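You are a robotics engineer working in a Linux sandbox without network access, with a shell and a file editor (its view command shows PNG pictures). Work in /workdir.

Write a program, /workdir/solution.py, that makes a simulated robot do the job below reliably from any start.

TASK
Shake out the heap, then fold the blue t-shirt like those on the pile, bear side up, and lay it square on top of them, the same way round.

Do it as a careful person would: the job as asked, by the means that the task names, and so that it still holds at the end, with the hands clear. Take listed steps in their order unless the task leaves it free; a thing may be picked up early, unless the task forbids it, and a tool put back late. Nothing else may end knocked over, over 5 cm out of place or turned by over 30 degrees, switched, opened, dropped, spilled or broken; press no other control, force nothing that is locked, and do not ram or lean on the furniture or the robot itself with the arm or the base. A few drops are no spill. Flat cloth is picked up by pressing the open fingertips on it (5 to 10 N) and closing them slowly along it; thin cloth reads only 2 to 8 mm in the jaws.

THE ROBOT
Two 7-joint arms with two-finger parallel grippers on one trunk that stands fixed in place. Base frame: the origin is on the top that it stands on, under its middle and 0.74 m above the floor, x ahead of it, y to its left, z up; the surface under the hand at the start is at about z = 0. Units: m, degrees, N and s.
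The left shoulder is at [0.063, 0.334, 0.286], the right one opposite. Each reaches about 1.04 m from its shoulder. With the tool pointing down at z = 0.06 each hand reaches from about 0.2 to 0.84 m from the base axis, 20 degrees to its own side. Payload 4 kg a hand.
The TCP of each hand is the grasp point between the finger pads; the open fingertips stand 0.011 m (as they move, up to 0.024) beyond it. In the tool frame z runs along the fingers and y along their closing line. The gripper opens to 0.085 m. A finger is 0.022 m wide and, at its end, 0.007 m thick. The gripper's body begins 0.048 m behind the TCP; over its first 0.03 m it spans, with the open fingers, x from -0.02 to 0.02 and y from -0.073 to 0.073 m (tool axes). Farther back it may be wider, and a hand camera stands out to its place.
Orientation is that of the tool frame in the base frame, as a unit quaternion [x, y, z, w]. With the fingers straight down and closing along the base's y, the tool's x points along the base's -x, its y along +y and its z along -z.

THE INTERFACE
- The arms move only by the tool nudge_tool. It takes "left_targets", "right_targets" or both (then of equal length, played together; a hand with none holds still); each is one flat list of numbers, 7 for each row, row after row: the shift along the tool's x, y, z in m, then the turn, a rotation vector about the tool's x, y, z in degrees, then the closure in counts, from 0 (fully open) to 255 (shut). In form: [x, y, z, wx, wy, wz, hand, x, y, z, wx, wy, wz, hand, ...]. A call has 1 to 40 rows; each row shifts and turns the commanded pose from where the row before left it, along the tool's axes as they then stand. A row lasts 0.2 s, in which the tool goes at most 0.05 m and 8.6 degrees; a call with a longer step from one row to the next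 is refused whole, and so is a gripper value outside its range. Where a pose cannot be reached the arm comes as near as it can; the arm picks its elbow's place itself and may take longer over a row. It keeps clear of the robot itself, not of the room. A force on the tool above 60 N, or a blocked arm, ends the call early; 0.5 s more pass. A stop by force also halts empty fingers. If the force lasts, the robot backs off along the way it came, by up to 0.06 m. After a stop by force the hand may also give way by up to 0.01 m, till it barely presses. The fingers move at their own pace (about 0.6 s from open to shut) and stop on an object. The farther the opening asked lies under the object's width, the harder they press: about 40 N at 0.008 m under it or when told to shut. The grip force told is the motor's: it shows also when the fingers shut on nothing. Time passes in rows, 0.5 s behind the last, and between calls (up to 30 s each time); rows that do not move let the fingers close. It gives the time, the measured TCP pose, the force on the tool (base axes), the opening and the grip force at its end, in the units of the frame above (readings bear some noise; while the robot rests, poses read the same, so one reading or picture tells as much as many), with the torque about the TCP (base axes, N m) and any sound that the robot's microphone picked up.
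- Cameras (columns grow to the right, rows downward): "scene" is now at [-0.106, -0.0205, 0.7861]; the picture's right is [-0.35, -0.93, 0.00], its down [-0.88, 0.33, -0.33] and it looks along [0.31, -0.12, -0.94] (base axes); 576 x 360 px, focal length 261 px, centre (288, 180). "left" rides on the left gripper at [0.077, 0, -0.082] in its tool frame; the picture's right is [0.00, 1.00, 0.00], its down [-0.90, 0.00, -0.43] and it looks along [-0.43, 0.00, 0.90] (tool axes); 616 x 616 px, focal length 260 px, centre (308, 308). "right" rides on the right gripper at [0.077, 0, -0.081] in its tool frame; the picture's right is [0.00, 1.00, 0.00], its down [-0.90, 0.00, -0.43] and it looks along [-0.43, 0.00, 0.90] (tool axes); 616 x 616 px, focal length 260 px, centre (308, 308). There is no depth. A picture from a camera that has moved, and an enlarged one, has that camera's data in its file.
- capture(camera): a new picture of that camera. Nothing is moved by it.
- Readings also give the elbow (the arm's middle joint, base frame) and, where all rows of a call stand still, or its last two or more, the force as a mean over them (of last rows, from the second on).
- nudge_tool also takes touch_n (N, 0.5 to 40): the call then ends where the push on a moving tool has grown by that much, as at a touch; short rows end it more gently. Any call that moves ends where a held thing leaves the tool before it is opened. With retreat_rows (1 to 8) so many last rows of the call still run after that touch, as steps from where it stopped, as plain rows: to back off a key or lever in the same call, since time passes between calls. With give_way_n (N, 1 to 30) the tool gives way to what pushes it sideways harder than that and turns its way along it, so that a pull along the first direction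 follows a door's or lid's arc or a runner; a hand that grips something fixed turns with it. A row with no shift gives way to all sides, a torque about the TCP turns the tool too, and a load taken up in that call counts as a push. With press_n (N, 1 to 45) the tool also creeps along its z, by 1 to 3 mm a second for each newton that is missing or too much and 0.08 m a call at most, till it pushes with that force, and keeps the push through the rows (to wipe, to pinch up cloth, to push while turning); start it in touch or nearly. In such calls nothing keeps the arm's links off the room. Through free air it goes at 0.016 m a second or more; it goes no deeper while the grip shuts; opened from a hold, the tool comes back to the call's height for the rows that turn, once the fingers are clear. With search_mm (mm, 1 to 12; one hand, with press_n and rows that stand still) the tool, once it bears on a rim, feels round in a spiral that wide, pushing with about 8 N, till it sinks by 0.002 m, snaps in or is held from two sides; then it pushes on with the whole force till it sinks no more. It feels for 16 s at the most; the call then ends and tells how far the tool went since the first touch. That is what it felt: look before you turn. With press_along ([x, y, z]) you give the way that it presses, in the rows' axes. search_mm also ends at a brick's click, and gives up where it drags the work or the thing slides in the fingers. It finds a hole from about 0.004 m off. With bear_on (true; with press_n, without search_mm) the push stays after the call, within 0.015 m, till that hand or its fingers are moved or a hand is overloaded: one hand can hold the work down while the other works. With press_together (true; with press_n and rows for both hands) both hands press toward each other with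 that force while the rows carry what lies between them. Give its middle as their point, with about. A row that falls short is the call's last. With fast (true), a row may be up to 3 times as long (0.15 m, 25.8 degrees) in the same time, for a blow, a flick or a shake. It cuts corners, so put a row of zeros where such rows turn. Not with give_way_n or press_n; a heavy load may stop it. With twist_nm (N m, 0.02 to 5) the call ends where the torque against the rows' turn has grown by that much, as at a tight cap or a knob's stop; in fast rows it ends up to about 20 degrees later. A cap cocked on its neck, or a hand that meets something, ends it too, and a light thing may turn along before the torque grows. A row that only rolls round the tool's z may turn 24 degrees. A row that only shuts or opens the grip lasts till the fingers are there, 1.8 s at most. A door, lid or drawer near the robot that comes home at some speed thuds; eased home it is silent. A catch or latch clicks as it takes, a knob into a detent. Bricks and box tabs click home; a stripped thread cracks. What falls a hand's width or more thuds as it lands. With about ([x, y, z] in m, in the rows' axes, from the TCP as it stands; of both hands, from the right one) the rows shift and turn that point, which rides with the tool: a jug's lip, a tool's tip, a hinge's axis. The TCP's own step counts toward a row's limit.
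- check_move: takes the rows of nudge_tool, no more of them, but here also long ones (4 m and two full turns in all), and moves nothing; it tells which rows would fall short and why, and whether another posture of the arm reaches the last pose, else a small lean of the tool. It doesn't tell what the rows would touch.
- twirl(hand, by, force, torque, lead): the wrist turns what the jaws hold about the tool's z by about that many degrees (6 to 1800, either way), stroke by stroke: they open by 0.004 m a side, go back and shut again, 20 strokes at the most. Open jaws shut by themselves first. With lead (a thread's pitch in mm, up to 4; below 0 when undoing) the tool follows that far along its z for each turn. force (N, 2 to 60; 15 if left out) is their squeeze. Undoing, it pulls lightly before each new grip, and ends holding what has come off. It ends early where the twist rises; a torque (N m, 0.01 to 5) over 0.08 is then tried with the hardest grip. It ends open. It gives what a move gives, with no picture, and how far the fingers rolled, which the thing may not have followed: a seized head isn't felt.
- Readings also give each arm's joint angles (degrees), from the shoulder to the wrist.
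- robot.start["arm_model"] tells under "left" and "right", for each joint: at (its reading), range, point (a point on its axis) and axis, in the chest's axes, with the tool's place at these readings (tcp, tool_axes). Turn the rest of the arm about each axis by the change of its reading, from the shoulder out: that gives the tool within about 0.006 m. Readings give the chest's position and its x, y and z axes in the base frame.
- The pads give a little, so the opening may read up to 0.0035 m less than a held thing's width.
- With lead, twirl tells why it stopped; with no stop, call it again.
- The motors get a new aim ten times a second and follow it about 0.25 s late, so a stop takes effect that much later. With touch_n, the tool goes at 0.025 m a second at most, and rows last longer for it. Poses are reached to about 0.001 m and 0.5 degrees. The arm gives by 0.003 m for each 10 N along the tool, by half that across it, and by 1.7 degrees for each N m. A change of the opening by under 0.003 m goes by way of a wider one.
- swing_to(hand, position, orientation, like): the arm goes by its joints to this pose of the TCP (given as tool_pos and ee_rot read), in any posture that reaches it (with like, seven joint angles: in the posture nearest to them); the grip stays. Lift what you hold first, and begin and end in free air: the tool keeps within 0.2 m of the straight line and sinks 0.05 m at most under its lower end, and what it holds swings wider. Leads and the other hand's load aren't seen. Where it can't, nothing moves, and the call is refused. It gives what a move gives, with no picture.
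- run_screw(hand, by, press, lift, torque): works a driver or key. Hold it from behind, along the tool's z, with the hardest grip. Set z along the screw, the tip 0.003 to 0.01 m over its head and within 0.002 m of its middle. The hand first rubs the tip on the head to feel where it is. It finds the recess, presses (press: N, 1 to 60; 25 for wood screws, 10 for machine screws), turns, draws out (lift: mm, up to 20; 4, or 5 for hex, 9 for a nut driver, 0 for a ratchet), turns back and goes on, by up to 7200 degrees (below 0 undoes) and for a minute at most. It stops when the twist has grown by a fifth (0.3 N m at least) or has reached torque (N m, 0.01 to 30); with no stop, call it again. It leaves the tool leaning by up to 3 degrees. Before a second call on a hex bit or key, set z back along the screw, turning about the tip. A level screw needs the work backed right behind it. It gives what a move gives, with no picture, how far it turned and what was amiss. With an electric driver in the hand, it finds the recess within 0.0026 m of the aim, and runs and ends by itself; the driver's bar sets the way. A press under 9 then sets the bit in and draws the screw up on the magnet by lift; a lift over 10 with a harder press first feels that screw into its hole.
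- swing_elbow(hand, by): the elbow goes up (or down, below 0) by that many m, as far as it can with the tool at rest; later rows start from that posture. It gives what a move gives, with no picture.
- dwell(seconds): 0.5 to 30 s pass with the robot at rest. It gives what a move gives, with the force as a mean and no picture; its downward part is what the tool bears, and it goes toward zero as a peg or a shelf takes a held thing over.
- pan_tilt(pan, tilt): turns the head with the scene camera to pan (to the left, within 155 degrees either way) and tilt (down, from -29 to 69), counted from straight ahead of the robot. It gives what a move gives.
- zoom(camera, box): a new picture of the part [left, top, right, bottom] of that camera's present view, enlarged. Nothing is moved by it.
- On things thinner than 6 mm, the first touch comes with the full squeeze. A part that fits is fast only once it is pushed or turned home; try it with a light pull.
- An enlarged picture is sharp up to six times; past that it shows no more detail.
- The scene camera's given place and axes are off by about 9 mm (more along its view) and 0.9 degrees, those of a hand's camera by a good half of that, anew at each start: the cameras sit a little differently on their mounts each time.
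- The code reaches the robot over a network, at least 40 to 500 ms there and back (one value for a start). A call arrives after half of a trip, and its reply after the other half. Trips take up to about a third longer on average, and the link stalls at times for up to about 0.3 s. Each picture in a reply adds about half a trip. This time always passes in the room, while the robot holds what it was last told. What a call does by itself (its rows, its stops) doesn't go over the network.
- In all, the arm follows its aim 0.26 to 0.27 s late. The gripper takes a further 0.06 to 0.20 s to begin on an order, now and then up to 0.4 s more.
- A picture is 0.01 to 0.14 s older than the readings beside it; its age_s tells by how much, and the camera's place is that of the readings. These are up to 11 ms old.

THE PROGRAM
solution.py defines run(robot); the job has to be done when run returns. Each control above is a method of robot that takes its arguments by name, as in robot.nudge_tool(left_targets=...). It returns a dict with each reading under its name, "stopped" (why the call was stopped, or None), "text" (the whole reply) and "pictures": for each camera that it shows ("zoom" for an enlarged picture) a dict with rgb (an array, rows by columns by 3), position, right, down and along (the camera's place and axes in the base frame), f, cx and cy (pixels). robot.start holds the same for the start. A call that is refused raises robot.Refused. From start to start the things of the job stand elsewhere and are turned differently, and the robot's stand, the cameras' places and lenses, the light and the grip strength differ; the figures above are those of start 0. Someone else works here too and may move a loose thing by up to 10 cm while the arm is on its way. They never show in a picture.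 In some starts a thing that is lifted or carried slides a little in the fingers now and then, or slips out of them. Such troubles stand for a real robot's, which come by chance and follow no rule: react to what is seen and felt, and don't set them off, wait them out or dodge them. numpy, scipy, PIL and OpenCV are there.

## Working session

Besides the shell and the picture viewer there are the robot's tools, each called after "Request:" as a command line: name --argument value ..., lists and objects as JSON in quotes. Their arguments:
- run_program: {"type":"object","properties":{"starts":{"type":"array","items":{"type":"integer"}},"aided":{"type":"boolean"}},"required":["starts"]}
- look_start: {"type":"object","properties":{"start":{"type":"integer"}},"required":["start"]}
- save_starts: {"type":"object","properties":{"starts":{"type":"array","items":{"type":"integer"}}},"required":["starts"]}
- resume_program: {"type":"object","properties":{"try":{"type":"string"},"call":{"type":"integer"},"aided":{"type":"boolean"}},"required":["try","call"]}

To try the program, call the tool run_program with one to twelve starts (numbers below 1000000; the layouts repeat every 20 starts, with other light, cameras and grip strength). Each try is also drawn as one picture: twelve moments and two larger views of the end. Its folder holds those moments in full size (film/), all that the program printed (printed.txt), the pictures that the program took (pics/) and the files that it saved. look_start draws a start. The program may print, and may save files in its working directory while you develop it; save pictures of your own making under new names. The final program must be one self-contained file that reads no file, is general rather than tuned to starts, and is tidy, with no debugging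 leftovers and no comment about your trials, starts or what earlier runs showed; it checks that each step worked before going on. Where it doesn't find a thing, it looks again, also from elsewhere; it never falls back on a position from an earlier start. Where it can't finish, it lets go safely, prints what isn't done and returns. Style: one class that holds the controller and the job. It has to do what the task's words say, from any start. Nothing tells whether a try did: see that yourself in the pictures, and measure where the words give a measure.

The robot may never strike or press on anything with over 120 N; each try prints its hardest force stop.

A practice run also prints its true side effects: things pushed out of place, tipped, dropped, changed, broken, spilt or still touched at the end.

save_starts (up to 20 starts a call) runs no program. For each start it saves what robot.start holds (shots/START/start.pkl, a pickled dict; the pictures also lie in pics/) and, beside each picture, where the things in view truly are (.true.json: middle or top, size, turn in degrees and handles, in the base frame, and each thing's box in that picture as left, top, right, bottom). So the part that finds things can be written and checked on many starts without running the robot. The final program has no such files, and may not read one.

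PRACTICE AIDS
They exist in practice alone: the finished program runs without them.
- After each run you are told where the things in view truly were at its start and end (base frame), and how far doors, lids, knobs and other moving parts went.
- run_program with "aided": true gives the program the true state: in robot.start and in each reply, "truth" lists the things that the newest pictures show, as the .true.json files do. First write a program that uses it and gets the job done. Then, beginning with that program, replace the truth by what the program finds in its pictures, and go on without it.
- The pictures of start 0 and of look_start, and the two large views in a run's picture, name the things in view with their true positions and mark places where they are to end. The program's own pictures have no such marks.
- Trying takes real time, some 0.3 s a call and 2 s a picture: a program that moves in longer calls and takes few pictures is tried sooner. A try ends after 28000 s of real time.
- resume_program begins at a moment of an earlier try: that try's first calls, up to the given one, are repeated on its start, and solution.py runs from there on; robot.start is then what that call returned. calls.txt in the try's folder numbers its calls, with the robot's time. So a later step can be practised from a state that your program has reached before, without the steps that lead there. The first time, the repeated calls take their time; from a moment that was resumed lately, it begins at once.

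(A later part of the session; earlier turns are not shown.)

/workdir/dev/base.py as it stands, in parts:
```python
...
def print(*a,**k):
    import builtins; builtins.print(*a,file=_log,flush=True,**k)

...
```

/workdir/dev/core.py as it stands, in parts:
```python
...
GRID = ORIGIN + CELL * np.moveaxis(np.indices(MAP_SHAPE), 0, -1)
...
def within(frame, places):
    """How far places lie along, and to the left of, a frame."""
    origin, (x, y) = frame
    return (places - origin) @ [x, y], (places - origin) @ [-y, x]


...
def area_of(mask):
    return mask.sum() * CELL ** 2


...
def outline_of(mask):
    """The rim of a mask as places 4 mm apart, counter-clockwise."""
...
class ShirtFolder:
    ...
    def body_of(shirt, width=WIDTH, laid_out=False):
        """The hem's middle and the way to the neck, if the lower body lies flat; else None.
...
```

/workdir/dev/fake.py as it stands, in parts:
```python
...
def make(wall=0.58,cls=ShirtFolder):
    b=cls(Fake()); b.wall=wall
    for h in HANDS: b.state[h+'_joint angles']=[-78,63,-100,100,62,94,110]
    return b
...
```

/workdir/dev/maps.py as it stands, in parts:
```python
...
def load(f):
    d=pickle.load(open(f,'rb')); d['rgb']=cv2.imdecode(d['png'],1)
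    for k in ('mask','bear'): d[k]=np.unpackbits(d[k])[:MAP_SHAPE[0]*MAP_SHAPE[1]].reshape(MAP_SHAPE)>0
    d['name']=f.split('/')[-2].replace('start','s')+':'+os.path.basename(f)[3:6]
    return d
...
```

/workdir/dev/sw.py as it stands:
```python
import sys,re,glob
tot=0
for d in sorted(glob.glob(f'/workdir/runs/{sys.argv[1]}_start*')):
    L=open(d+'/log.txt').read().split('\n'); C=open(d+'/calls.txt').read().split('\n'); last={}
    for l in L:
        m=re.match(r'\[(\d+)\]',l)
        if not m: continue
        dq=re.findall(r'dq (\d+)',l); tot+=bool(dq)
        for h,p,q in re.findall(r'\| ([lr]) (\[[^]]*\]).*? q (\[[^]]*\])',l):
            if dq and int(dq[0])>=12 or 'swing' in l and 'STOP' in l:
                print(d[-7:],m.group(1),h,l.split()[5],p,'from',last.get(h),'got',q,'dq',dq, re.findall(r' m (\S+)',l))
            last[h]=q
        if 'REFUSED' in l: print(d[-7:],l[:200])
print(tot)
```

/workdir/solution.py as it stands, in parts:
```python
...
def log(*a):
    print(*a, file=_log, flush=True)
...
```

View /workdir/pics/a.png

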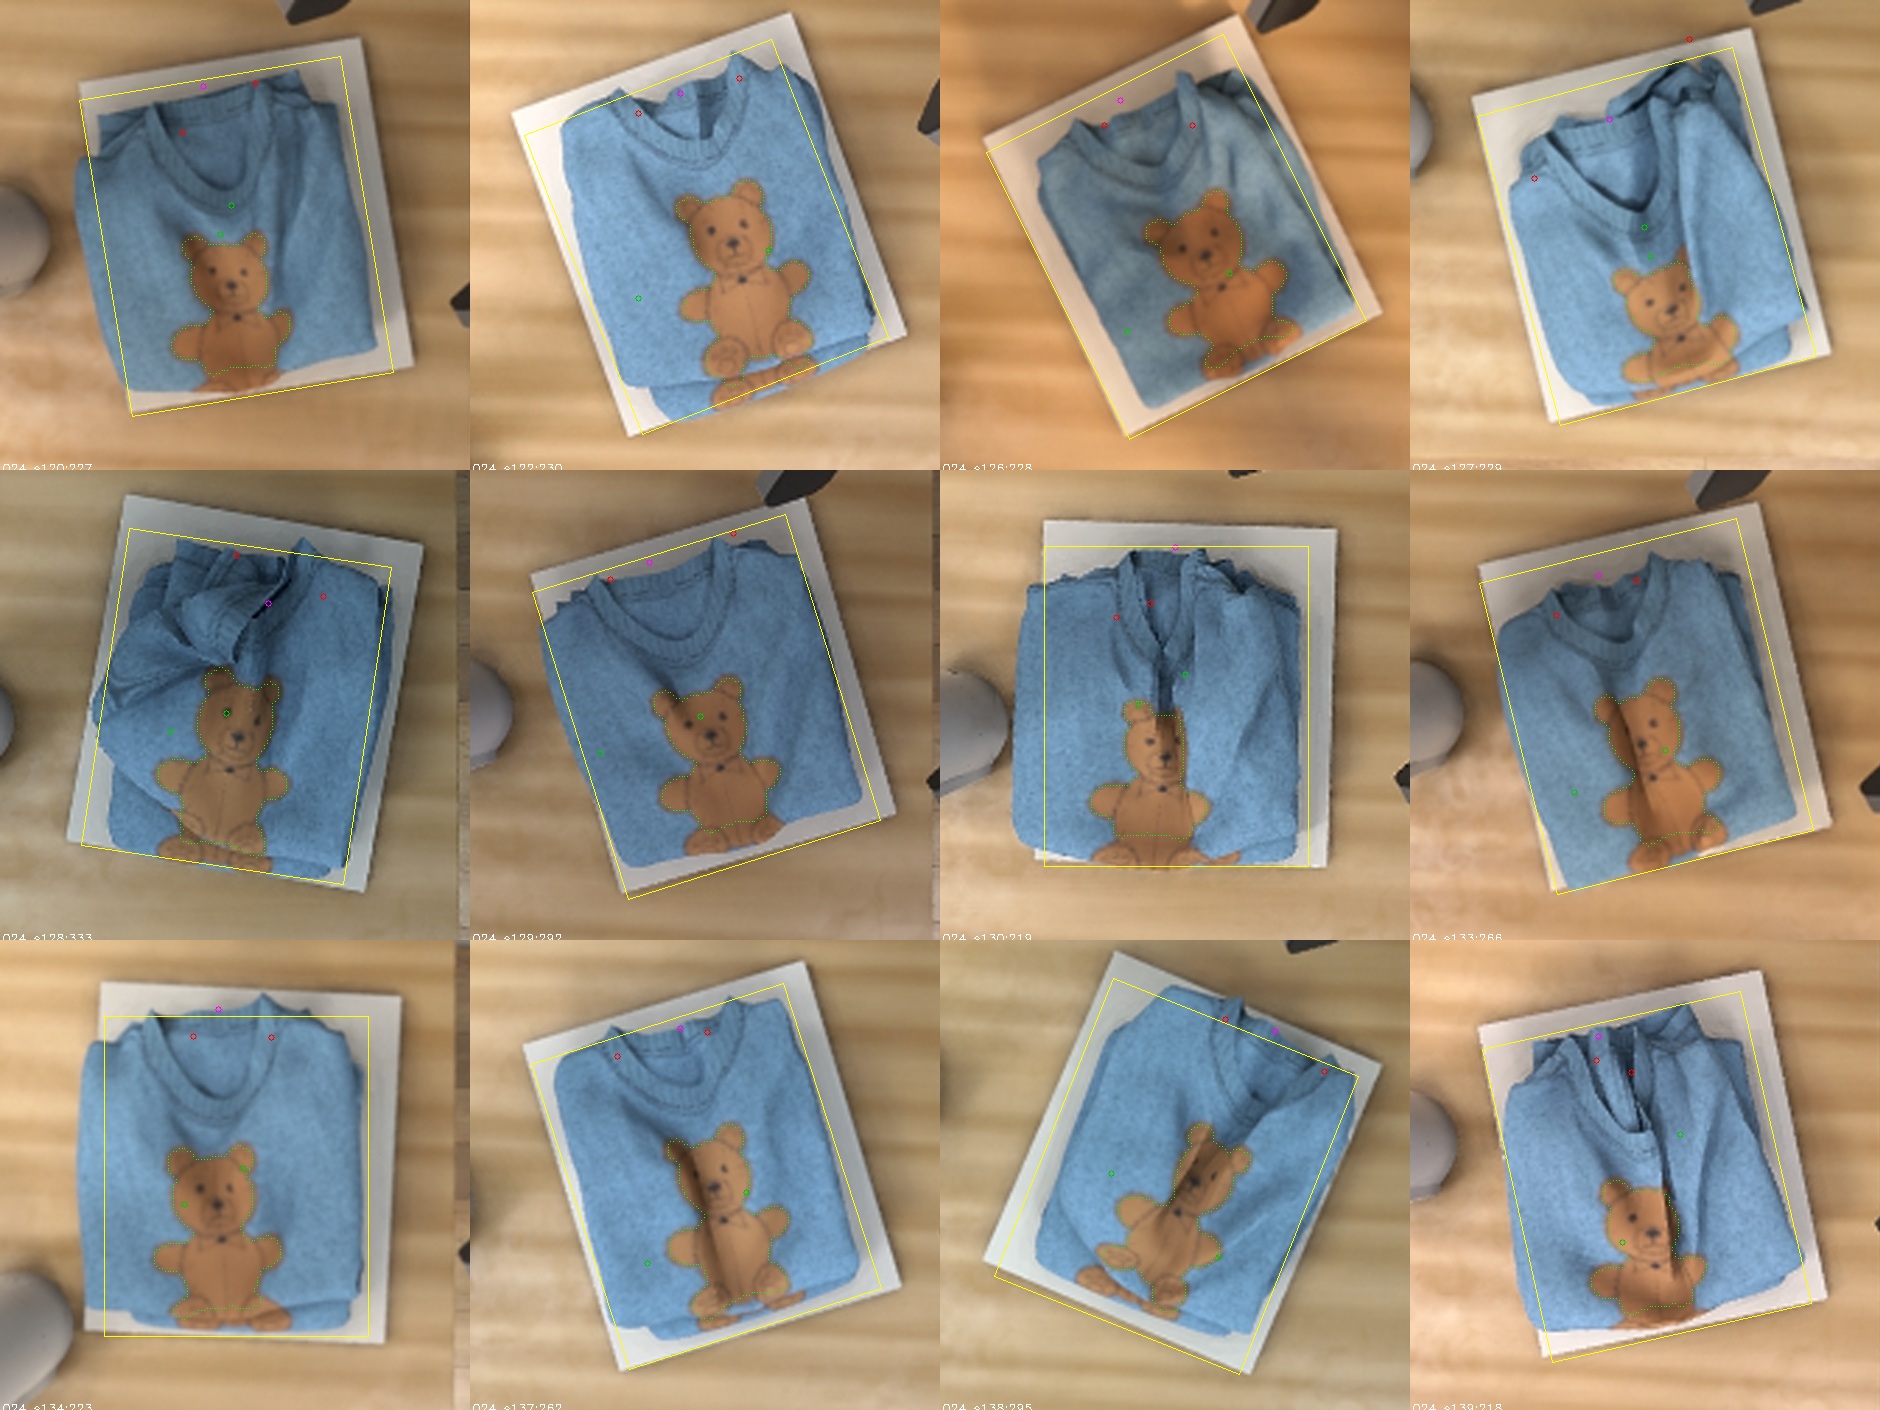

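```bash
cd /workdir && cat dev/maps.py && cat /tmp/b5.py && cat src/00_head.py
```

```text
import sys,glob,pickle,numpy as np,cv2,os
sys.path.insert(0,'/workdir/dev')
from core import *
import util
def load(f):
    d=pickle.load(open(f,'rb')); d['rgb']=cv2.imdecode(d['png'],1)
    for k in ('mask','bear'): d[k]=np.unpackbits(d[k])[:MAP_SHAPE[0]*MAP_SHAPE[1]].reshape(MAP_SHAPE)>0
    d['name']=f.split('/')[-2].replace('start','s')+':'+os.path.basename(f)[3:6]
    return d
def view(d,scale=1.0,x0=0.0,x1=0.72,y0=-0.42,y1=0.34,extra=None,rim=True):
    im=d['rgb'][...,::-1]
    i0,j0=((np.array([x0,y0])-ORIGIN)/CELL).round().astype(int); i1,j1=((np.array([x1,y1])-ORIGIN)/CELL).round().astype(int)
    im=cv2.resize(im[i0:i1,j0:j1][::-1,::-1],None,fx=scale,fy=scale,interpolation=cv2.INTER_CUBIC if scale>1 else cv2.INTER_AREA)
    px=lambda p:(int(((y1-p[1])/CELL-.5)*scale),int(((x1-p[0])/CELL-.5)*scale))
    if rim and d['mask'].any():
        o=outline_of(d['mask'])
        for p in o[::2]: cv2.circle(im,px(p),0,(0,255,255),-1)
    for t in d.get('truth') or []:
        if t['name']=='blue t-shirt':
            for k,c in enumerate(t['own_corners']): cv2.circle(im,px(c),3,(0,0,255) if k<2 else (0,200,0),1)
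            cv2.circle(im,px(t['neck']),3,(255,0,255),1)
    if extra: extra(im,px)
    cv2.putText(im,d['name'],(2,im.shape[0]-4),0,0.4,(255,255,255),1)
    return im
if __name__=='__main__':
    fs=[f for a in sys.argv[3:] for f in sorted(glob.glob(f'/workdir/runs/{a}/map*.pkl') if '/' not in a else glob.glob(f'/workdir/runs/{a}.pkl'))]
    util.sheet([view(load(f),float(sys.argv[1])) for f in fs],int(sys.argv[2]),'/workdir/pics/a.png')
import os; os.environ['OMP_NUM_THREADS']=os.environ['OPENBLAS_NUM_THREADS']='1'
import sys,re,json; sys.path.insert(0,'/workdir/dev')
from maps import *
from fake import *
b=make()
for d in sorted(glob.glob('/workdir/runs/023_start*'))+sorted(glob.glob('/workdir/runs/020_start*')):
    L=open(d+'/log.txt').read().split('\n'); n=0; cur=None
    for l in L:
        m=re.match(r'\[(\d+)\]',l)
        if m: n=int(m.group(1))
        if 'NOTE spread' in l:
            D=load(f'{d}/map{n:03d}.pkl'); t=[t for t in D['truth'] if t['name']=='blue t-shirt'][0]
            sh=dict(mask=D['mask'],bear=D['bear'],outline=outline_of(D['mask']),middle=GRID[D['mask']].mean(0)); body=b.body_of(sh) if 'True' in l else None
            if body: C=np.array(t['own_corners'][:2])[:,:2]; al=np.round(1000*within(body,C)[0]).astype(int)
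            if cur and len(cur)>2 and body and abs(wrap(bearing(body[1])-180))<20: print(d[-12:],n,*cur[1:],'->',al)
            cur=[(body,C),f'dir {bearing(body[1]):.0f} corners {al}'] if body else None
        if 'sleeves' in l: cur=None
        if cur and 'nudge_tool' in l and ' pinch<shake_out' in l and max(float(x) for x in re.findall(r' w (\S+)',l))<0.02:
            for h,w,j in re.findall(r'\| ([lr]) .*? w (\S+) .*? q (\[.*?\])',l):
                p,T,_,_=b.forward(LEFT if h=='l' else RIGHT,np.radians([json.loads(j)])); body,C=cur[0]
                cur.append(f'{h}: jaws {abs(T[0][:2,1]@body[1]):.1f} in {1000*within(body,p[0,:2])[0]:.0f} w {1000*float(w):.1f}')
"""Shake out a crumpled t-shirt, fold it like those on the pile and stack it on them."""
import contextlib
import itertools

import cv2
import numpy as np
from scipy import interpolate, ndimage, optimize
from scipy.spatial.transform import Rotation

LEFT, RIGHT = HANDS = ("left", "right")
OTHER = {LEFT: RIGHT, RIGHT: LEFT}
SIDE = {LEFT: 1, RIGHT: -1}
UP = np.array([0.0, 0.0, 1.0])
OPEN, AJAR, LOOSE, SHUT = 0, 140, 180, 255
FINGERTIP = 0.023  # how far the nearly shut fingers stand out beyond the TCP

WIDTH, LENGTH = 0.312, 0.425  # of the flat shirt's body
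PILE_WIDTH, PILE_LENGTH, PILE_TOP = 0.189, 0.229, 0.051
FLAP = (WIDTH - PILE_WIDTH) / 2  # how much of each side is folded in
TAB = 0.026  # how much of an edge the jaws take in
HANG = 0.44  # the height from which the shirt hangs clear of the table

# The shelf that overhangs the table: how far it stands out of the wall, and its underside.
SHELF_DEPTH, SHELF_Z = 0.30, 0.645
# The box round the handle of the door beside the table, x counted from the wall.
DOOR_HANDLE = np.array([(-0.07, 0.55, 0.28), (0.1, 1.0, 0.33)])
# Balls that wrap an arm: (from joint, to joint, share of the way, radius) ...
ARM_BALLS = [(0, 1, -0.7, 0.05), (0, 1, 0.0, 0.05), (0, 1, 1.0, 0.075),
             (1, 3, 0.25, 0.06), (1, 3, 0.45, 0.052), (1, 3, 0.65, 0.052), (1, 3, 0.83, 0.062),
             (1, 3, 1.0, 0.07), (3, 5, 0.2, 0.06), (3, 5, 0.4, 0.052), (3, 5, 0.6, 0.045),
             (3, 5, 0.8, 0.046), (3, 5, 1.0, 0.052), (5, 6, 0.4, 0.045), (5, 6, 0.8, 0.042)]
# ... and its gripper with the cameras: (x, y, z from the fingertips in tool axes, radius).
HAND_BALLS = np.array([(0, 0, -0.158, 0.043), (0, 0, -0.108, 0.04), (0.05, 0.025, -0.173, 0.028),
                       (0.05, -0.025, -0.173, 0.028), (0.08, 0, -0.115, 0.026),
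                       (-0.052, 0, -0.138, 0.026), (0, 0.03, -0.078, 0.026),
                       (0, -0.03, -0.078, 0.026), (0, 0, -0.035, 0.016)])
RADII = np.r_[[ball[3] for ball in ARM_BALLS], HAND_BALLS[:, 3]]
# The post that carries the head, with its foot plate: (x, y, z, radius).
POST = np.array([(0, 0, 0.03, 0.055), (0.05, 0, 0.09, 0.04), (-0.06, 0, 0.08, 0.05)]
                + [(-0.02 * i, 0, 0.12 + 0.09 * i, 0.05) for i in range(8)]
                + [(-0.14, 0, 0.86, 0.13)])

# Maps of the table are indexed [x, y]: their cell size, first cell and shape.
CELL, ORIGIN, MAP_SHAPE = 0.002, np.array([-0.26, -0.9]), (560, 780)
GRID = ORIGIN + CELL * np.moveaxis(np.indices(MAP_SHAPE), 0, -1)


class Trouble(Exception):
    """A step did not work out."""


class NoRoom(Trouble):
    """A step was not begun, because the arms have no room for it."""


def unit(vector):
    return np.asarray(vector, float) / np.linalg.norm(vector)


def at(place, z):
    """The point at height z over a place on the table."""
    return np.array([place[0], place[1], z], float)


def course(degrees):
    return np.array([np.cos(np.radians(degrees)), np.sin(np.radians(degrees))])


def bearing(vector):
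    return float(np.degrees(np.arctan2(vector[1], vector[0])))


def wrap(degrees):
    return (degrees + 180) % 360 - 180


def spot(frame, along, across):
    """A place given along, and to the left of, a frame (origin, direction) on the table."""
    origin, (x, y) = frame
    return origin + np.multiply.outer(along, [x, y]) + np.multiply.outer(across, [-y, x])


def within(frame, places):
    """How far places lie along, and to the left of, a frame."""
    origin, (x, y) = frame
    return (places - origin) @ [x, y], (places - origin) @ [-y, x]


def aim(heading, lean=0.0, roll=0.0):
    """Tool axes with the fingers leaned from straight down toward a heading.

    With no roll the hand's camera is on the heading's side and the jaws close across it.
    """
    turn = Rotation.from_euler("ZYZ", [heading, -lean, roll], degrees=True)
    return turn.as_matrix() @ np.diag([1.0, -1.0, -1.0])


def rotation(vectors):
    """Rotation matrices for an array of rotation vectors."""
    turns = Rotation.from_rotvec(np.reshape(vectors, (-1, 3)))
    return turns.as_matrix().reshape(*np.shape(vectors), 3)


def turn_between(start, end):
    """Rotation vector, in the axes of start, that turns start into end."""
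    return Rotation.from_matrix(np.swapaxes(start, -1, -2) @ end).as_rotvec()


def project(picture, points):
    rays = np.asarray(points) - picture["position"]
    depth = np.maximum(rays @ picture["along"], 1e-6)
    return np.stack([picture["cx"] + picture["f"] * (rays @ picture["right"]) / depth,
                     picture["cy"] + picture["f"] * (rays @ picture["down"]) / depth], -1)


def colours_at(picture, points):
    """What a picture shows at a 2-D array of points; black where they are out of view."""
    pixels = np.clip(project(picture, points) - 0.5, -9, 9999).astype(np.float32)
    return cv2.remap(np.ascontiguousarray(picture["rgb"]), pixels, None, cv2.INTER_LINEAR)


def from_above(picture, z=0.0):
    return colours_at(picture, np.dstack([GRID, np.full(MAP_SHAPE, z)]))


def sample(field, places):
    cells = np.moveaxis((np.asarray(places) - ORIGIN) / CELL, -1, 0)
    return ndimage.map_coordinates(field, cells, output=float, order=1, mode="nearest")


def disc(radius):
    return cv2.getStructuringElement(cv2.MORPH_ELLIPSE, (2 * radius + 1, 2 * radius + 1))


def morph(mask, operation, radius):
    return cv2.morphologyEx(mask.astype(np.uint8), operation, disc(radius)) > 0


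def area_of(mask):
    return mask.sum() * CELL ** 2


def largest(mask):
    labels, count = ndimage.label(mask)
    return labels == 1 + np.bincount(labels.ravel())[1:].argmax() if count else mask


def resample(polygon, step):
    """Evenly spaced points round a closed polygon."""
    closed = np.vstack([polygon, polygon[:1]])
    length = np.r_[0, np.cumsum(np.linalg.norm(np.diff(closed, axis=0), axis=1))]
    marks = np.arange(0, length[-1], step)
    return np.stack([np.interp(marks, length, column) for column in closed.T], 1)


def outline_of(mask):
    """The rim of a mask as places 4 mm apart, counter-clockwise."""
    rims, _ = cv2.findContours(mask.astype(np.uint8), cv2.RETR_EXTERNAL, cv2.CHAIN_APPROX_NONE)
    rim = ORIGIN + CELL * max(rims, key=len)[:, 0, ::-1]
    if cv2.contourArea(rim.astype(np.float32), oriented=True) < 0:
        rim = rim[::-1]
    return resample(ndimage.gaussian_filter1d(rim, 1.0, axis=0, mode="wrap"), 0.004)


def corners_of(outline):
    """The points that stick out of an outline: (tip, direction into the cloth, sharpness)."""
    ahead, behind = (np.roll(outline, shift, 0) - outline for shift in (-7, 7))
    bend = np.degrees(np.arctan2(behind[:, 1] * ahead[:, 0] - behind[:, 0] * ahead[:, 1],
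                                 -(ahead * behind).sum(1)))
    peaks = (bend == ndimage.maximum_filter1d(bend, 13, mode="wrap")) & (bend > 35)
    return [(outline[k], unit(unit(ahead[k]) + unit(behind[k])), bend[k])
            for k in np.flatnonzero(peaks)]
```

```bash
cd /workdir && cat src/20_motion.py; cat src/init.txt; cat build.sh; cat dev/once.py
```

```text
class ShirtFolder:
    """The controller of both arms and the job that they do."""

    def __init__(self, robot):
        self.robot = robot
        self.state = dict(robot.start)
        self.arms = {hand: self.arm_model(hand) for hand in HANDS}
        self.goal = {hand: self.measured(hand) for hand in HANDS}
        self.grip = {hand: OPEN for hand in HANDS}
        self.random = np.random.default_rng(0)
        self.wall = None
#INIT

    # ------------------------------------------------------------------ readings

    def call(self, name, **arguments):
        try:
            reply = getattr(self.robot, name)(**arguments)
        except self.robot.Refused as refusal:
            raise Trouble(f"{name} was refused: {refusal}") from refusal
        self.state.update(reply)
        return reply

    def measured(self, hand):
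        """A hand's pose. Here and throughout, that is its fingertips' place and its tool axes."""
        axes = Rotation.from_quat(self.state[hand + "_ee_rot"]).as_matrix()
        return self.state[hand + "_tool_pos"] + FINGERTIP * axes[:, 2], axes

    def joints(self, hand):
        return np.radians(self.state[hand + "_joint angles"])

    def holds(self, hand):
        return self.grip[hand] == SHUT and self.state[hand + "_gripper_width"] > 0.0008

    # ------------------------------------------------------------------ kinematics

    def arm_model(self, hand):
        model, chest = self.state["arm_model"][hand], np.array(self.state["chest position"])
        axes = np.array([unit(axis) for axis in model["axis"]])
        cross = np.array([np.cross(np.eye(3), axis) for axis in axes])
        tool = Rotation.from_matrix(np.transpose(model["tool_axes"])).as_matrix()
        return dict(at=np.radians(model["at"]), range=np.radians(model["range"]).T, axes=axes,
                    cross=cross, points=model["point"] + chest, tool=tool,
                    tip=model["tcp"] + chest + FINGERTIP * tool[:, 2])

    def forward(self, hand, postures):
        """Fingertips, tool axes, joint points and joint axes for rows of joint angles."""
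        arm = self.arms[hand]
        change = (postures - arm["at"])[..., None, None]
        turns = (np.eye(3) + np.sin(change) * arm["cross"]
                 + (1 - np.cos(change)) * (arm["cross"] @ arm["cross"]))
        turn, shift = np.tile(np.eye(3), (len(postures), 1, 1)), 0.0
        points, axes = [], []
        for joint, point in enumerate(arm["points"]):
            points.append(turn @ point + shift)
            axes.append(turn @ arm["axes"][joint])
            turn = turn @ turns[:, joint]
            shift = points[-1] - turn @ point
        return turn @ arm["tip"] + shift, turn @ arm["tool"], np.stack(points, 1), np.stack(axes, 1)

    def inverse(self, hand, postures, pose, rounds):
        """Bring postures to a pose with the least joint motion, as the arm does; tell the miss."""
        for _ in range(rounds):
            place, tool, points, axes = self.forward(hand, postures)
            error = np.c_[pose[0] - place,
                          Rotation.from_matrix(pose[1] @ tool.swapaxes(1, 2)).as_rotvec()]
            slope = np.concatenate([np.cross(axes, place[:, None] - points), axes], 2)
            normal = slope.swapaxes(1, 2) @ slope + 1e-4 * np.eye(6)
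            step = (slope @ np.linalg.solve(normal, error[..., None]))[..., 0]
            postures = postures + step / np.maximum(1, np.abs(step).max(1, keepdims=True) / 0.4)
        return postures, np.abs(error).max(1)

    def postures_for(self, hand, pose):
        """Many different postures that reach a pose, all with the elbow forward or outward."""
        low, high = self.arms[hand]["range"]
        seeds = np.vstack([self.joints(hand), self.random.uniform(low, high, (250, 7))])
        found, miss = self.inverse(hand, seeds, pose, 30)
        found = found[miss < 0.003]
        for joint in (1, 3):
            found[found[:, joint] < 0] = self.mirrored(found[found[:, joint] < 0], joint)
        found = np.radians(wrap(np.degrees(np.vstack([found, self.mirrored(found, 5)]))))
        if len(found):
            found = self.inverse(hand, found, pose, 4)[0]
        found = found[((found > low) & (found < high)).all(1) & self.bent(found) & (found[:, 2] < 0.45)]
        return found[np.unique(np.round(found / 0.25), axis=0, return_index=True)[1]]

    @staticmethod
    def bent(postures):
        """Whether shoulder and wrist are far enough from straight for a swing to end there."""
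        return (np.abs(postures[..., 1]) > 0.15) & (np.abs(postures[..., 5]) > 0.5)

    @staticmethod
    def mirrored(postures, joint):
        """The same arm shapes with one hinge bent the other way round."""
        postures = postures.copy()
        postures[:, joint] *= -1
        postures[:, [joint - 1, joint + 1]] += np.pi
        return postures

    def balls(self, hand, postures):
        place, tool, points, _ = self.forward(hand, postures.reshape(-1, 7))
        arm = [points[:, a] + share * (points[:, b] - points[:, a]) for a, b, share, _ in ARM_BALLS]
        gripper = place[:, None] + HAND_BALLS[:, :3] @ tool.swapaxes(1, 2)
        return np.concatenate([np.stack(arm, 1), gripper], 1).reshape(*postures.shape[:-1], -1, 3)

    @staticmethod
    def gap(balls, radii, others, other_radii):
        square = ((balls ** 2).sum(-1)[..., :, None] + (others ** 2).sum(-1)[..., None, :]
                  - 2 * balls @ others.swapaxes(-1, -2))
        return (np.sqrt(np.abs(square)) - radii[:, None] - other_radii).min((-1, -2))

    def shelf_gaps(self, balls):
        ahead, under = self.wall - SHELF_DEPTH - balls[..., 0], SHELF_Z - balls[..., 2]
        return (np.hypot(np.maximum(ahead, 0), np.maximum(under, 0))
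                + np.minimum(np.maximum(ahead, under), 0) - RADII)

    def margins(self, hand, postures, balls, floor=0.0, berth=0.0):
        """Room to spare (m) from each of the furniture, the robot and the joints' limits.

        The hand is to stay above floor, and berth is added to the room kept from the robot.
        """
        low, high = self.arms[hand]["range"]
        height, wrist = balls[..., 2] - RADII, len(ARM_BALLS) - 3
        handle = balls - np.clip(balls, *(DOOR_HANDLE + [self.wall, 0, 0]))
        return np.array([
            self.shelf_gaps(balls).min(-1) - 0.015,
            (self.wall - balls[..., 0] - RADII).min(-1) - 0.012,
            (np.linalg.norm(handle, axis=-1) - RADII).min(-1) - 0.012 - berth,
            (1.08 - np.abs(balls[..., 1]) - RADII).min(-1),
            (0.5 + balls[..., 0]).min(-1),
            height[..., 3:wrist + 1].min(-1) - 0.08,
            2 * (height[..., wrist:].min(-1) - floor) + 0.02,
            self.gap(balls, RADII, POST[:, :3], POST[:, 3]) - 0.01 - 2 * berth,
            self.gap(balls[..., wrist:, :], RADII[wrist:], balls[..., :6, :], RADII[:6])
            - 0.015 - berth,
            0.15 * (np.minimum(postures - low, high - postures).min(-1) - 0.05)])

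    def arm_gap(self, balls, others):
        return self.gap(balls, RADII, others, RADII) - 0.015

    # ------------------------------------------------------------------ moves by the joints

    def route(self, hand, end, wanted):
        """Postures that lead through free air to the given one (a two-sided random tree).

        The way keeps the wanted margin, except close to an end that has less itself,
        and the hand stays over the table and below the elbow, or a swing would raise that.
        """
        start = self.joints(hand)
        ends = np.array([start, end])
        other = self.balls(OTHER[hand], self.joints(OTHER[hand]))

        def room(postures):
            balls = self.balls(hand, postures)
            return np.minimum(self.margins(hand, postures, balls, 0.11, wanted).min(0),
                              self.arm_gap(balls, other))

        def straying(postures):
            tips, _, points, _ = self.forward(hand, postures)
            return np.c_[0.12 - tips[:, 0], np.abs(tips[:, 1]) - 0.85,
                         3 * (tips[:, 2] + 0.11 - points[:, 3, 2]), 0.3 * (0.1 - postures[:, 1])]

        def free(a, b):
            line = np.linspace(a, b, int(np.abs(b - a).max() / 0.05) + 2)
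            asked = at_ends + 0.03 * np.abs(line[:, None] - ends).max(2)
            return ((straying(line) <= bounds).all()
                    and (room(line) >= np.minimum(asked.min(1), wanted)).all())

        def nearest(tree, posture):
            return min(tree, key=lambda path: np.linalg.norm(path[-1] - posture))

        at_ends, bounds = room(ends) - 0.008, np.maximum(straying(ends).max(0) + 0.05, 0)
        if free(start, end):
            return [end]
        trees, routes = ([[start]], [[end]]), []
        for attempt in range(2500):
            spread = self.random.normal(0, min(0.3 + attempt / 100, 1.5), 7)
            target = start + self.random.random() * (end - start) + spread
            branch = nearest(trees[attempt % 2], target)
            step = target - branch[-1]
            new = branch[-1] + step / max(1, np.linalg.norm(step) / self.random.uniform(0.4, 2))
            if self.bent(new) and free(branch[-1], new):
                trees[attempt % 2].append(branch + [new])
                rest = nearest(trees[1 - attempt % 2], new)
                if free(new, rest[-1]):
                    routes.append((branch + [new] + rest[::-1])[::-1 if attempt % 2 else 1])
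            if len(routes) >= 6:
                break
        if not routes:
            raise Trouble(f"the {hand} arm has no free way")
        path = min(routes, key=lambda way: np.abs(np.diff(way, axis=0)).max(1).sum())
        short, index = [], 0
        while index < len(path) - 1:
            index = next(k for k in range(len(path) - 1, index, -1)
                         if k == index + 1 or free(path[index], path[k]))
            short.append(path[index])
        return short

    def swing(self, hand, end):
        """Go straight in joint space, in pieces short enough to be played as they are."""
        posture = self.joints(hand)
        line = np.linspace(posture, end, 60)[1:-1]
        line = np.vstack([line[self.bent(line)], end])
        while len(line):
            index = max((np.abs(line - posture)[:, :6].max(1) < 0.65).sum(), 1)
            posture, line = line[index - 1], line[index:]
            (place,), (tool,), _, _ = self.forward(hand, posture[None])
            reply = self.call("swing_to", hand=hand, position=(place - FINGERTIP * tool[:, 2]).tolist(),
                              orientation=Rotation.from_matrix(tool).as_quat().tolist(),
                              like=np.degrees(posture).tolist())
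            self.goal[hand] = self.measured(hand)
            if reply["stopped"]:
                raise Trouble(reply["stopped"])
            if np.abs(self.balls(hand, self.joints(hand)) - self.balls(hand, posture)).max() > 0.055:
                raise Trouble(f"the {hand} arm took another posture")

    def travel(self, hand, end):
        for wanted in np.linspace(0.025, 0.005, 9):
            try:
                for posture in self.route(hand, end, wanted):
                    self.swing(hand, posture)
                return
            except Trouble as trouble:
                failure = trouble
        raise failure

    def duck(self, hand):
        """Draw an arm that stands close under the shelf away from it."""
        def nearness(postures):
            balls = self.balls(hand, postures)
            rooms = np.vstack([self.shelf_gaps(balls).T, self.margins(hand, postures, balls, 0.11) - 0.02,
                               self.arm_gap(balls, self.balls(OTHER[hand], self.joints(OTHER[hand])))])
            return np.exp(-rooms / 0.02).sum(0)

        posture = start = self.joints(hand)
        for _ in range(40):
            if self.shelf_gaps(self.balls(hand, posture)).min() > 0.04:
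                break
            posture = posture - 0.02 * unit(nearness(posture + 0.01 * np.eye(7)) - nearness(posture[None]))
        if posture is not start:
            self.swing(hand, posture)

    # ------------------------------------------------------------------ moves of the tools

    def spell_out(self, way):
        """Fill in a way, which is a list of stations {hand: (place, axes, closure)}.

        What is None or left out stays as it was. A station may also give its "pace", its
        least number of "rows", and how "stiff" the tools are against being leaned for room.
        """
        last = {hand: (*self.goal[hand], self.grip[hand])
                for hand in HANDS if any(hand in station for station in way)}
        full = []
        for station in way:
            last = {hand: tuple(old if new is None else new for old, new in
                                itertools.zip_longest(last[hand], station.get(hand, ())))
                    for hand in last}
            full.append({**station, **last})
        return full

    @staticmethod
    def row_counts(way, pace):
        return [max(b.get("rows", 1), *(1 + int(max(
            np.linalg.norm(b[hand][0] - a[hand][0]) / b.get("pace", pace),
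            np.linalg.norm(turn_between(a[hand][1], b[hand][1])) / np.radians(8)))
            for hand in HANDS if hand in b)) for a, b in zip(way, way[1:])]

    @staticmethod
    def rows_between(stations, counts):
        """Cut the legs between one hand's stations into so many rows each."""
        rows = [stations[0]]
        for a, b, count in zip(stations, stations[1:], counts):
            turn = turn_between(a[1], b[1])
            rows += [(a[0] + share * (b[0] - a[0]), a[1] @ rotation(share * turn),
                      a[2] + share * (b[2] - a[2])) for share in np.arange(1, count + 1) / count]
        return rows

    def rehearse(self, hand, postures, way, leans=None):
        """Play a way from several postures, each with its own leans of the tool at the stations.

        Tell the postures passed, their balls and their margins, indexed [..., row, posture].
        """
        stations = [station[hand] for station in way]
        if leans is not None:
            stations = [(place, rotation(leans[:, k]) @ axes, grip)
                        for k, (place, axes, grip) in enumerate(stations)]
        postures = self.inverse(hand, postures, stations[0], 4)[0]
        passed, strain = [], []
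        for row in self.rows_between(stations, self.row_counts(way, 0.045)):
            before, (postures, miss) = postures, self.inverse(hand, postures, row, 3)
            passed.append(postures)
            strain.append(np.maximum(8 * miss, 0.1 * np.abs(postures - before).max(1)))
        passed = np.array(passed)
        balls = self.balls(hand, passed)
        return passed, balls, np.vstack([self.margins(hand, passed, balls), [0.06 - np.array(strain)]])

    def refine(self, way, postures, under_way):
        """Lean the tools along a way till the arms have room: (least room, way, first postures).

        Unless the hands are under way already, the first station and the elbows may change too.
        """
        hands = list(postures)
        still = {hand: self.balls(hand, self.joints(hand)) for hand in HANDS}
        stiff = np.array([station.get("stiff", (1, 1, 1)) for station in way])
        free = np.ones((len(hands), len(way) + 1, 3), bool)
        free[:, -1, 1:], free[:, -1, 0], free[:, 0] = False, not under_way, not under_way
        swivels = {}
        for index, hand in enumerate(hands):
            legs = np.diff([station[hand][0] for station in way], axis=0)
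            free[index, 1:-1] = np.linalg.norm(legs, axis=1, keepdims=True) > 0.005
            (place,), _, (points,), (axes,) = self.forward(hand, postures[hand][None])
            swivels[hand] = np.linalg.svd(np.c_[np.cross(axes, place - points), axes])[0][:, -1]

        def judge(trials):
            values = np.zeros((len(trials), *free.shape))
            values[:, free] = trials
            balls, rooms, costs, results = dict(still), [], [], {}
            for index, hand in enumerate(hands):
                leans = values[:, index, :-1].cumsum(1)
                start = postures[hand] + values[:, index, -1, :1] * swivels[hand]
                passed, balls[hand], margins = self.rehearse(hand, start, way, leans)
                own = np.einsum("nki,kij->nkj", leans, [station[hand][1] for station in way])
                straight = np.maximum([0.25, 0.6] - np.abs(passed[0][:, [1, 5]]), 0)
                costs += [0.015 * stiff * own, 0.015 * values[:, index], straight * (not under_way)]
                rooms.append(margins)
                results[hand] = leans, passed[0]
            rooms = np.vstack(rooms + [[self.arm_gap(*balls.values())]])[:, int(under_way):].T
            costs.append(np.maximum(0.03 - rooms, 0) ** 1.5 * 8)
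            return np.hstack([cost.reshape(len(trials), -1) for cost in costs]), rooms.min((1, 2)), results

        best, pick = np.zeros(free.sum()), 0
        costs, room, results = judge(best[None])
        for _ in range(10 * bool(len(best))):
            if room[pick] > (0.008 if under_way else 0.018):
                break
            cost = costs[pick]
            slope = (judge(best + 0.02 * np.eye(len(best)))[0] - cost) / 0.02
            steps = [np.linalg.solve(slope @ slope.T + damping * np.eye(len(best)), slope @ cost)
                     for damping in np.geomspace(1e-4, 30, 9)]
            trials = best - [step / max(1, np.abs(step).max() / 0.6) for step in steps + [0 * best]]
            costs, room, results = judge(trials)
            pick = (costs ** 2).sum(1).argmin()
            best = trials[pick]
            if costs[pick] @ costs[pick] > 0.98 * cost @ cost:
                break
        way = [dict(station, **{hand: (station[hand][0], rotation(leans[pick, k]) @ station[hand][1],
                                       station[hand][2]) for hand, (leans, _) in results.items()})
               for k, station in enumerate(way)]
        return room[pick], way, {hand: first[pick] for hand, (_, first) in results.items()}

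    def openings(self, way):
        """The most promising sets of postures to begin a way from, each with its cost."""
        picks = {}
        for hand in HANDS:
            now = self.joints(hand)
            if hand not in way[0]:
                picks[hand] = [(0.0, self.balls(hand, now), {})]
                continue
            options = self.postures_for(hand, way[0][hand])
            if not len(options):
                return []
            _, balls, margins = self.rehearse(hand, options, way)
            costs = ((np.maximum(0.02 - margins, 0) ** 2).sum((0, 1))
                     + 0.0003 * np.abs(options - now).max(1) + 0.002 * (options[:, 5] * now[5] < 0))
            picks[hand] = [(costs[k], balls[:, k], {hand: options[k]}) for k in np.argsort(costs)[:8]]
        pairs = [(left[0] + right[0] + (np.maximum(0.02 - self.arm_gap(left[1], right[1]), 0) ** 2).sum(),
                  {**left[2], **right[2]}) for left in picks[LEFT] for right in picks[RIGHT]]
        return sorted(pairs, key=lambda pair: pair[0])[:9:4]

    def plan(self, ways):
        """Of ways that serve alike, one that has room: (index, refined way, first postures)."""
        ways = [self.spell_out(way) for way in ways]
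        starts = [(cost * (1 + rank) + 0.0003 * index, index, postures) for index, way in enumerate(ways)
                  for rank, (cost, postures) in enumerate(self.openings(way))]
        most, best = 0.0, None
        for _, index, postures in sorted(starts, key=lambda start: start[0])[:6]:
            room, way, postures = self.refine(ways[index], postures, False)
            if room > most:
                most, best = room, (index, way, postures)
            if room > 0.012:
                break
        if best is None:
            raise NoRoom("the arms have no room for the next move")
        return best

    def approach(self, ways):
        """Bring the empty hands to the start of one of the ways; tell its index and stations."""
        index, way, postures = self.plan(ways)
        order = sorted(postures, reverse=True, key=lambda hand: self.arm_gap(
            self.balls(hand, postures[hand]), self.balls(OTHER[hand], self.joints(OTHER[hand]))))
        for hand in order:
            self.travel(hand, postures[hand])
            wanted, real = self.forward(hand, np.array([postures[hand], self.joints(hand)]))[2][:, 3]
            if abs(wanted[2] - real[2]) > max(0.008, 0.4 * np.linalg.norm(wanted - real)):
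                self.call("swing_elbow", hand=hand, by=float(wanted[2] - real[2]))
        return index, [dict(station, **{hand: station[hand][:2] for hand in postures}) for station in way]

    @staticmethod
    def first_with_room(steps):
        """Do the first of the steps, each a method with its arguments, that the arms have room for."""
        for method, *arguments in steps:
            with contextlib.suppress(NoRoom):
                return method(*arguments)
        raise NoRoom("the arms have no room for the next move")

    def from_here(self, way):
        way = self.spell_out([{}, *way])
        return self.refine(way, {hand: self.joints(hand) for hand in HANDS if hand in way[0]}, True)

    def move(self, *way, pace=0.04, **options):
        """Play a way with the tools, after checking it for the whole of both arms."""
        room, way, hands = self.from_here(way)
        if room < -0.01 and room < self.from_here([dict.fromkeys(hands, ())])[0] - 0.004:
            raise Trouble("the arms have no room to go on")
        counts = self.row_counts(way, pace)
        rows = {hand: self.rows_between([station[hand] for station in way], counts) for hand in hands}
        for first in range(0, sum(counts), 40):
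            targets = {}
            for hand in hands:
                part = rows[hand][first:first + 41]
                targets[hand + "_targets"] = [
                    float(number) for a, b in zip(part, part[1:]) for number in
                    (*(b[0] - a[0] - FINGERTIP * (b[1] - a[1])[:, 2]) @ a[1],
                     *np.degrees(turn_between(a[1], b[1])), round(b[2]))]
                self.goal[hand], self.grip[hand] = part[-1][:2], round(part[-1][2])
            stopped = self.call("nudge_tool", **targets, **options)["stopped"]
            astray = [hand for hand in hands
                      if np.linalg.norm(self.measured(hand)[0] - self.goal[hand][0]) > 0.012]
            for hand in hands if stopped or options else astray:
                self.goal[hand] = self.measured(hand)
            if stopped or (astray and not options):
                raise Trouble(stopped or f"the {astray[0]} hand fell short")

    def retire(self, hand):
        """Go beside the work and out of the head camera's view, the wrist bent as it is."""
        pose = np.array([self.wall - 0.22, 0.56 * SIDE[hand], 0.18]), aim(-135 * SIDE[hand])
        if np.linalg.norm(self.goal[hand][0] - pose[0]) > 0.03:
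            now = self.joints(hand)
            (rest,), _ = self.inverse(hand, np.radians([[-70.0, 65, -95, 100, 65, 90, 100]]), pose, 20)
            if now[5] < 0:
                rest[4:6] = rest[4] - np.pi, -rest[5]
            self.travel(hand, np.r_[rest[:6], np.clip(now[6], -2, 2)])

    def park(self):
        """Retire both hands, the right one first if it bars the left one's way."""
        with contextlib.suppress(Trouble):
            self.retire(LEFT)
        self.retire(RIGHT)
        self.retire(LEFT)

    def easy(self, hand, place, heading, partner=None, level=False):
        """A pose with the fingertips at a place, leaned no more than hand and wrist need to have room.

        The camera is toward the heading; level keeps both fingertips at one height, and
        partner is where the other hand is meanwhile.
        """
        toward = np.radians(heading + np.arange(0, 360, 180 if level else 10))[:, None]
        lean = np.radians(np.arange(0, 46 if level or place[2] < 0.06 else 92, 3))
        turns = Rotation.from_rotvec(np.stack(np.broadcast_arrays(
            lean * np.sin(toward), -lean * np.cos(toward), 0), -1).reshape(-1, 3))
        axes = turns.as_matrix() @ aim(heading)
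        model = np.vstack([HAND_BALLS, (0, 0, -0.243, 0.045), (0, 0, -0.333, 0.075)])
        balls, radii = place + model[:, :3] @ axes.swapaxes(1, 2), model[:, 3]
        wrist, shoulder = balls[:, -1], self.arms[hand]["points"][1]
        stretch = np.linalg.norm(wrist - shoulder, axis=1)
        columns = np.vstack([POST] + [(*arm["points"][1, :2], z, 0.065)
                                      for arm in self.arms.values() for z in (0.05, 0.15, 0.25)])
        lacks = [0.32 - stretch, stretch - 0.66, 8 * (stretch - 0.705), wrist[:, 2] - 0.535,
                 np.minimum(0.2 - wrist[:, 0], 0.5 - np.abs(wrist[:, 1])),
                 0.2 - np.linalg.norm((wrist - shoulder)[:, :2], axis=1),
                 3 * ((balls[..., 0] + radii).max(1) + 0.04 - self.wall),
                 3 * (0.008 - (balls[..., 2] - radii).min(1)),
                 2 * (0.05 - self.gap(balls, radii, columns[:, :3], columns[:, 3]))]
        if partner is not None:
            away = unit(unit((place - partner)[:2]) + [0, 0.7 * SIDE[hand] * (not level)])
            lacks.append(0.06 - ((balls - (place + partner) / 2)[..., :2] @ away - radii).min(1))
        cost = ((np.maximum(lacks, 0) ** 2).sum(0) + 0.0006 * turns.magnitude() ** 2
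                + 0.03 * place[2] * ((wrist[:, :2] - [0.4, 0.6 * SIDE[hand]]) ** 2).sum(1))
        return place, axes[cost.argmin()]

    def station(self, places, headings, level=False):
        return {hand: self.easy(hand, place, headings[hand], places.get(OTHER[hand]), level)
                for hand, place in places.items()}

        self.mount = np.zeros(6)
        self.wood = None
        self.pile = None
        self.lane = 0.0
        self.reached_pile = False
#!/bin/bash
# usage: build.sh [experiment file]; without one the final program is built
cd /workdir
python3 - "$@" <<'P'
import sys,glob,pickle
s=''.join(open(f).read() for f in sorted(glob.glob('src/[0-8]*.py')))
try: init=open('src/init.txt').read()
except FileNotFoundError: init=''
s=s.replace('#INIT\n',init).rstrip('\n')+'\n'
open('dev/core.py','w').write(s)
if len(sys.argv)>1:
    s+=open('dev/devtools.py').read().replace('__ARM__',repr(pickle.load(open('shots/0/start.pkl','rb'))['arm_model']))+''.join(open(f).read() for f in sys.argv[1:])
else: s+='\n\ndef run(robot):\n    ShirtFolder(robot).run()\n'
open('solution.py','w').write(s)
compile(s,'solution.py','exec')
P
def main(b):
    b.persist(b.get_ready, 3); b.spread(); b.fold_up(); b.persist(b.stack, 2)
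    with contextlib.suppress(Trouble): b.check_stack()
    b.smooth_out()
    with contextlib.suppress(Trouble): b.check_stack()
```

```bash
cd /workdir && cat > /tmp/b6.py <<'E'
import os; os.environ['OMP_NUM_THREADS']=os.environ['OPENBLAS_NUM_THREADS']='1'
import sys,re,json; sys.path.insert(0,'/workdir/dev')
from maps import *
from fake import *
b=make()
for d in [d for r in sys.argv[1:] for d in sorted(glob.glob(f'/workdir/runs/{r}_start*'))]:
    L=open(d+'/log.txt').read().split('\n'); n=0; last=None
    for l in L:
        m=re.match(r'\[(\d+)\]',l)
        if m: n=int(m.group(1))
        if 'NOTE spread' in l: last=n
        if 'NOTE sleeves' in l and last:
            D=load(f'{d}/map{last:03d}.pkl'); t=[t for t in D['truth'] if t['name']=='blue t-shirt'][0]
            sh=dict(mask=D['mask'],bear=D['bear'],outline=outline_of(D['mask']),middle=GRID[D['mask']].mean(0)); body=b.body_of(sh)
            al,ac=within(body,sh['outline'])
            prof=[int(1000*al[np.abs(ac-o)<0.005].max()) for o in (-.13,-.085,0,.085,.13)]
            C=np.array(t['own_corners'][:2])[:,:2]
            print(d[-12:],last,'len %.3f'%al.max(),'area %.3f'%area_of(D['mask']),prof,'hem',np.round(1000*within(body,C)[0]).astype(int),'neck',np.round(1000*np.array(within(body,np.array(t['neck'][:2])))).astype(int),'wall %.3f'%(D['wall']-body[0][0]))
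E
python3 /tmp/b6.py 020 023 024; python3 dev/sw.py 024 | tail -5; grep -hi 'leant\|hardest' runs/024*/printed.txt runs/024*/log.txt | sort | uniq -c | head; python3 dev/roll.py 024 | tail -13
```

```text
023_start100 133 len 0.417 area 0.138 [378, 394, 411, 399, 380] hem [29 37] neck [413   5] wall 0.035
023_start101 167 len 0.430 area 0.135 [379, 405, 417, 416, 395] hem [43  9] neck [421   7] wall 0.032
023_start103 131 len 0.439 area 0.140 [400, 420, 428, 419, 399] hem [ 5 10] neck [430  -5] wall 0.063
023_start104 131 len 0.394 area 0.126 [352, 372, 386, 373, 354] hem [57 35] neck [390 -10] wall 0.019
023_start105 162 len 0.418 area 0.132 [374, 395, 410, 400, 378] hem [32 30] neck [414   6] wall 0.041
023_start107 157 len 0.426 area 0.137 [388, 405, 413, 407, 386] hem [-9 -6] neck [417   7] wall 0.042
023_start111 137 len 0.415 area 0.125 [372, 391, 410, 392, 364] hem [33 42] neck [412   1] wall 0.024
023_start112 151 len 0.431 area 0.136 [387, 404, 416, 417, 395] hem [-3 -1] neck [418   8] wall 0.044
023_start113 141 len 0.412 area 0.131 [355, 388, 405, 391, 372] hem [33 30] neck [408  -3] wall 0.032
023_start115 146 len 0.411 area 0.133 [370, 389, 399, 396, 375] hem [-14 -11] neck [401  18] wall 0.046
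023_start117 162 len 0.385 area 0.123 [331, 363, 374, 368, 346] hem [61 36] neck [377   0] wall 0.043
023_start118 162 len 0.423 area 0.130 [385, 403, 411, 405, 385] hem [-2 10] neck [413   2] wall 0.032
024_start120 141 len 0.436 area 0.133 [399, 415, 430, 418, 395] hem [27  6] neck [433   6] wall 0.026
024_start122 151 len 0.428 area 0.134 [386, 403, 415, 406, 386] hem [ 2 -2] neck [418  -7] wall 0.082
024_start126 143 len 0.434 area 0.137 [393, 416, 422, 415, 394] hem [ 9 41] neck [423   0] wall 0.049
024_start127 132 len 0.408 area 0.133 [370, 386, 401, 390, 372] hem [47 35] neck [404  -2] wall 0.023
024_start128 243 len 0.429 area 0.128 [321, 349, 393, 415, 397] hem [-2 13] neck [392   5] wall 0.031
024_start129 203 len 0.423 area 0.133 [380, 401, 408, 405, 379] hem [0 2] neck [411   2] wall 0.036
024_start130 128 len 0.439 area 0.126 [398, 414, 432, 418, 398] hem [34 11] neck [435   5] wall 0.043
024_start133 173 len 0.432 area 0.136 [390, 409, 416, 414, 392] hem [-8  2] neck [418  -2] wall 0.056
024_start134 127 len 0.436 area 0.134 [397, 414, 429, 414, 397] hem [ 7 28] neck [431  -6] wall 0.032
024_start137 168 len 0.431 area 0.136 [386, 409, 416, 412, 392] hem [-5  5] neck [420  -3] wall 0.050
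024_start138 201 len 0.431 area 0.135 [388, 408, 420, 417, 391] hem [ 5 11] neck [420  14] wall 0.041
024_start139 129 len 0.439 area 0.138 [401, 420, 433, 420, 402] hem [ 8 25] neck [434  -1] wall 0.031
tart133 [9] REFUSED swing_to swing_to was refused: it found no way there; nothing moved
1646
120 0.0039 neck ( 114   -5) hem (  79   17)( 101  -44) top 0.039 open 0.28 | fold -90 | neck ( 111   -4) hem (  81   15)( 107  -41) top 0.094 open 0.28 centre (-5 8)
122 0.007 neck ( 106    0) hem (  99   33)(  98  -53) top 0.044 open 0.26 | fold -95 | neck ( 106  -16) hem ( 104   17)( 101  -59) top 0.091 open 0.26 centre (22 -5)
126 0.0083 neck ( 108   -4) hem (  96   14)(  67  -45) top 0.04 open 0.26 | fold -89 | neck ( 110   -6) hem (  99   11)(  71  -44) top 0.089 open 0.27 centre (-6 -8)
127 0.0034 neck (  98    5) hem (  48   56)( 115  -86) top 0.051 open 0.25 | fold -90 | neck (  87    3) hem (  61   66)( 128  -66) top 0.098 open 0.26 centre (12 -5)
128 0.0049 neck (  84   -4) hem ( 101   15)(  85  -47) top 0.056 open 0.26 | fold -84 | neck (  72   -6) hem ( 102   21)(  83  -43) top 0.106 open 0.24 centre (17 -9)
129 0.0055 neck ( 109    6) hem ( 102   40)( 103  -57) top 0.035 open 0.29 | fold -94 | neck ( 107    3) hem ( 104   33)( 109  -60) top 0.088 open 0.28 centre (-2 1)
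130 0.0082 neck ( 126   -8) hem (  69   43)(  76   -6) top 0.047 open 0.3 | fold -92 | neck ( 121   -9) hem (  71   33)(  81    9) top 0.103 open 0.27 centre (10 16)
133 0.0062 neck ( 112   -5) hem (  88   38)(  95  -34) top 0.041 open 0.27 | fold -93 | neck ( 110    5) hem (  90   41)( 101  -20) top 0.09 open 0.26 centre (-10 7)
134 0.0043 neck ( 116    6) hem (  83   27)(  83  -35) top 0.043 open 0.28 | fold -87 | neck ( 115    8) hem (  96   26)(  95  -30) top 0.09 open 0.27 centre (13 9)
137 0.0035 neck ( 111   -5) hem (  97   36)(  98  -40) top 0.051 open 0.26 | fold -91 | neck ( 106  -14) hem ( 101   34)(  98  -31) top 0.098 open 0.26 centre (8 0)
138 0.0019 neck ( 109  -17) hem (  96   35)(  83  -57) top 0.047 open 0.26 | fold -90 | neck ( 107  -19) hem ( 102   17)(  94  -62) top 0.097 open 0.25 centre (17 -14)
139 0.004 neck ( 121   10) hem (  94   30)(  81  -27) top 0.046 open 0.29 | fold -86 | neck ( 114    6) hem (  97   11)(  83  -10) top 0.098 open 0.26 centre (-3 3)
```

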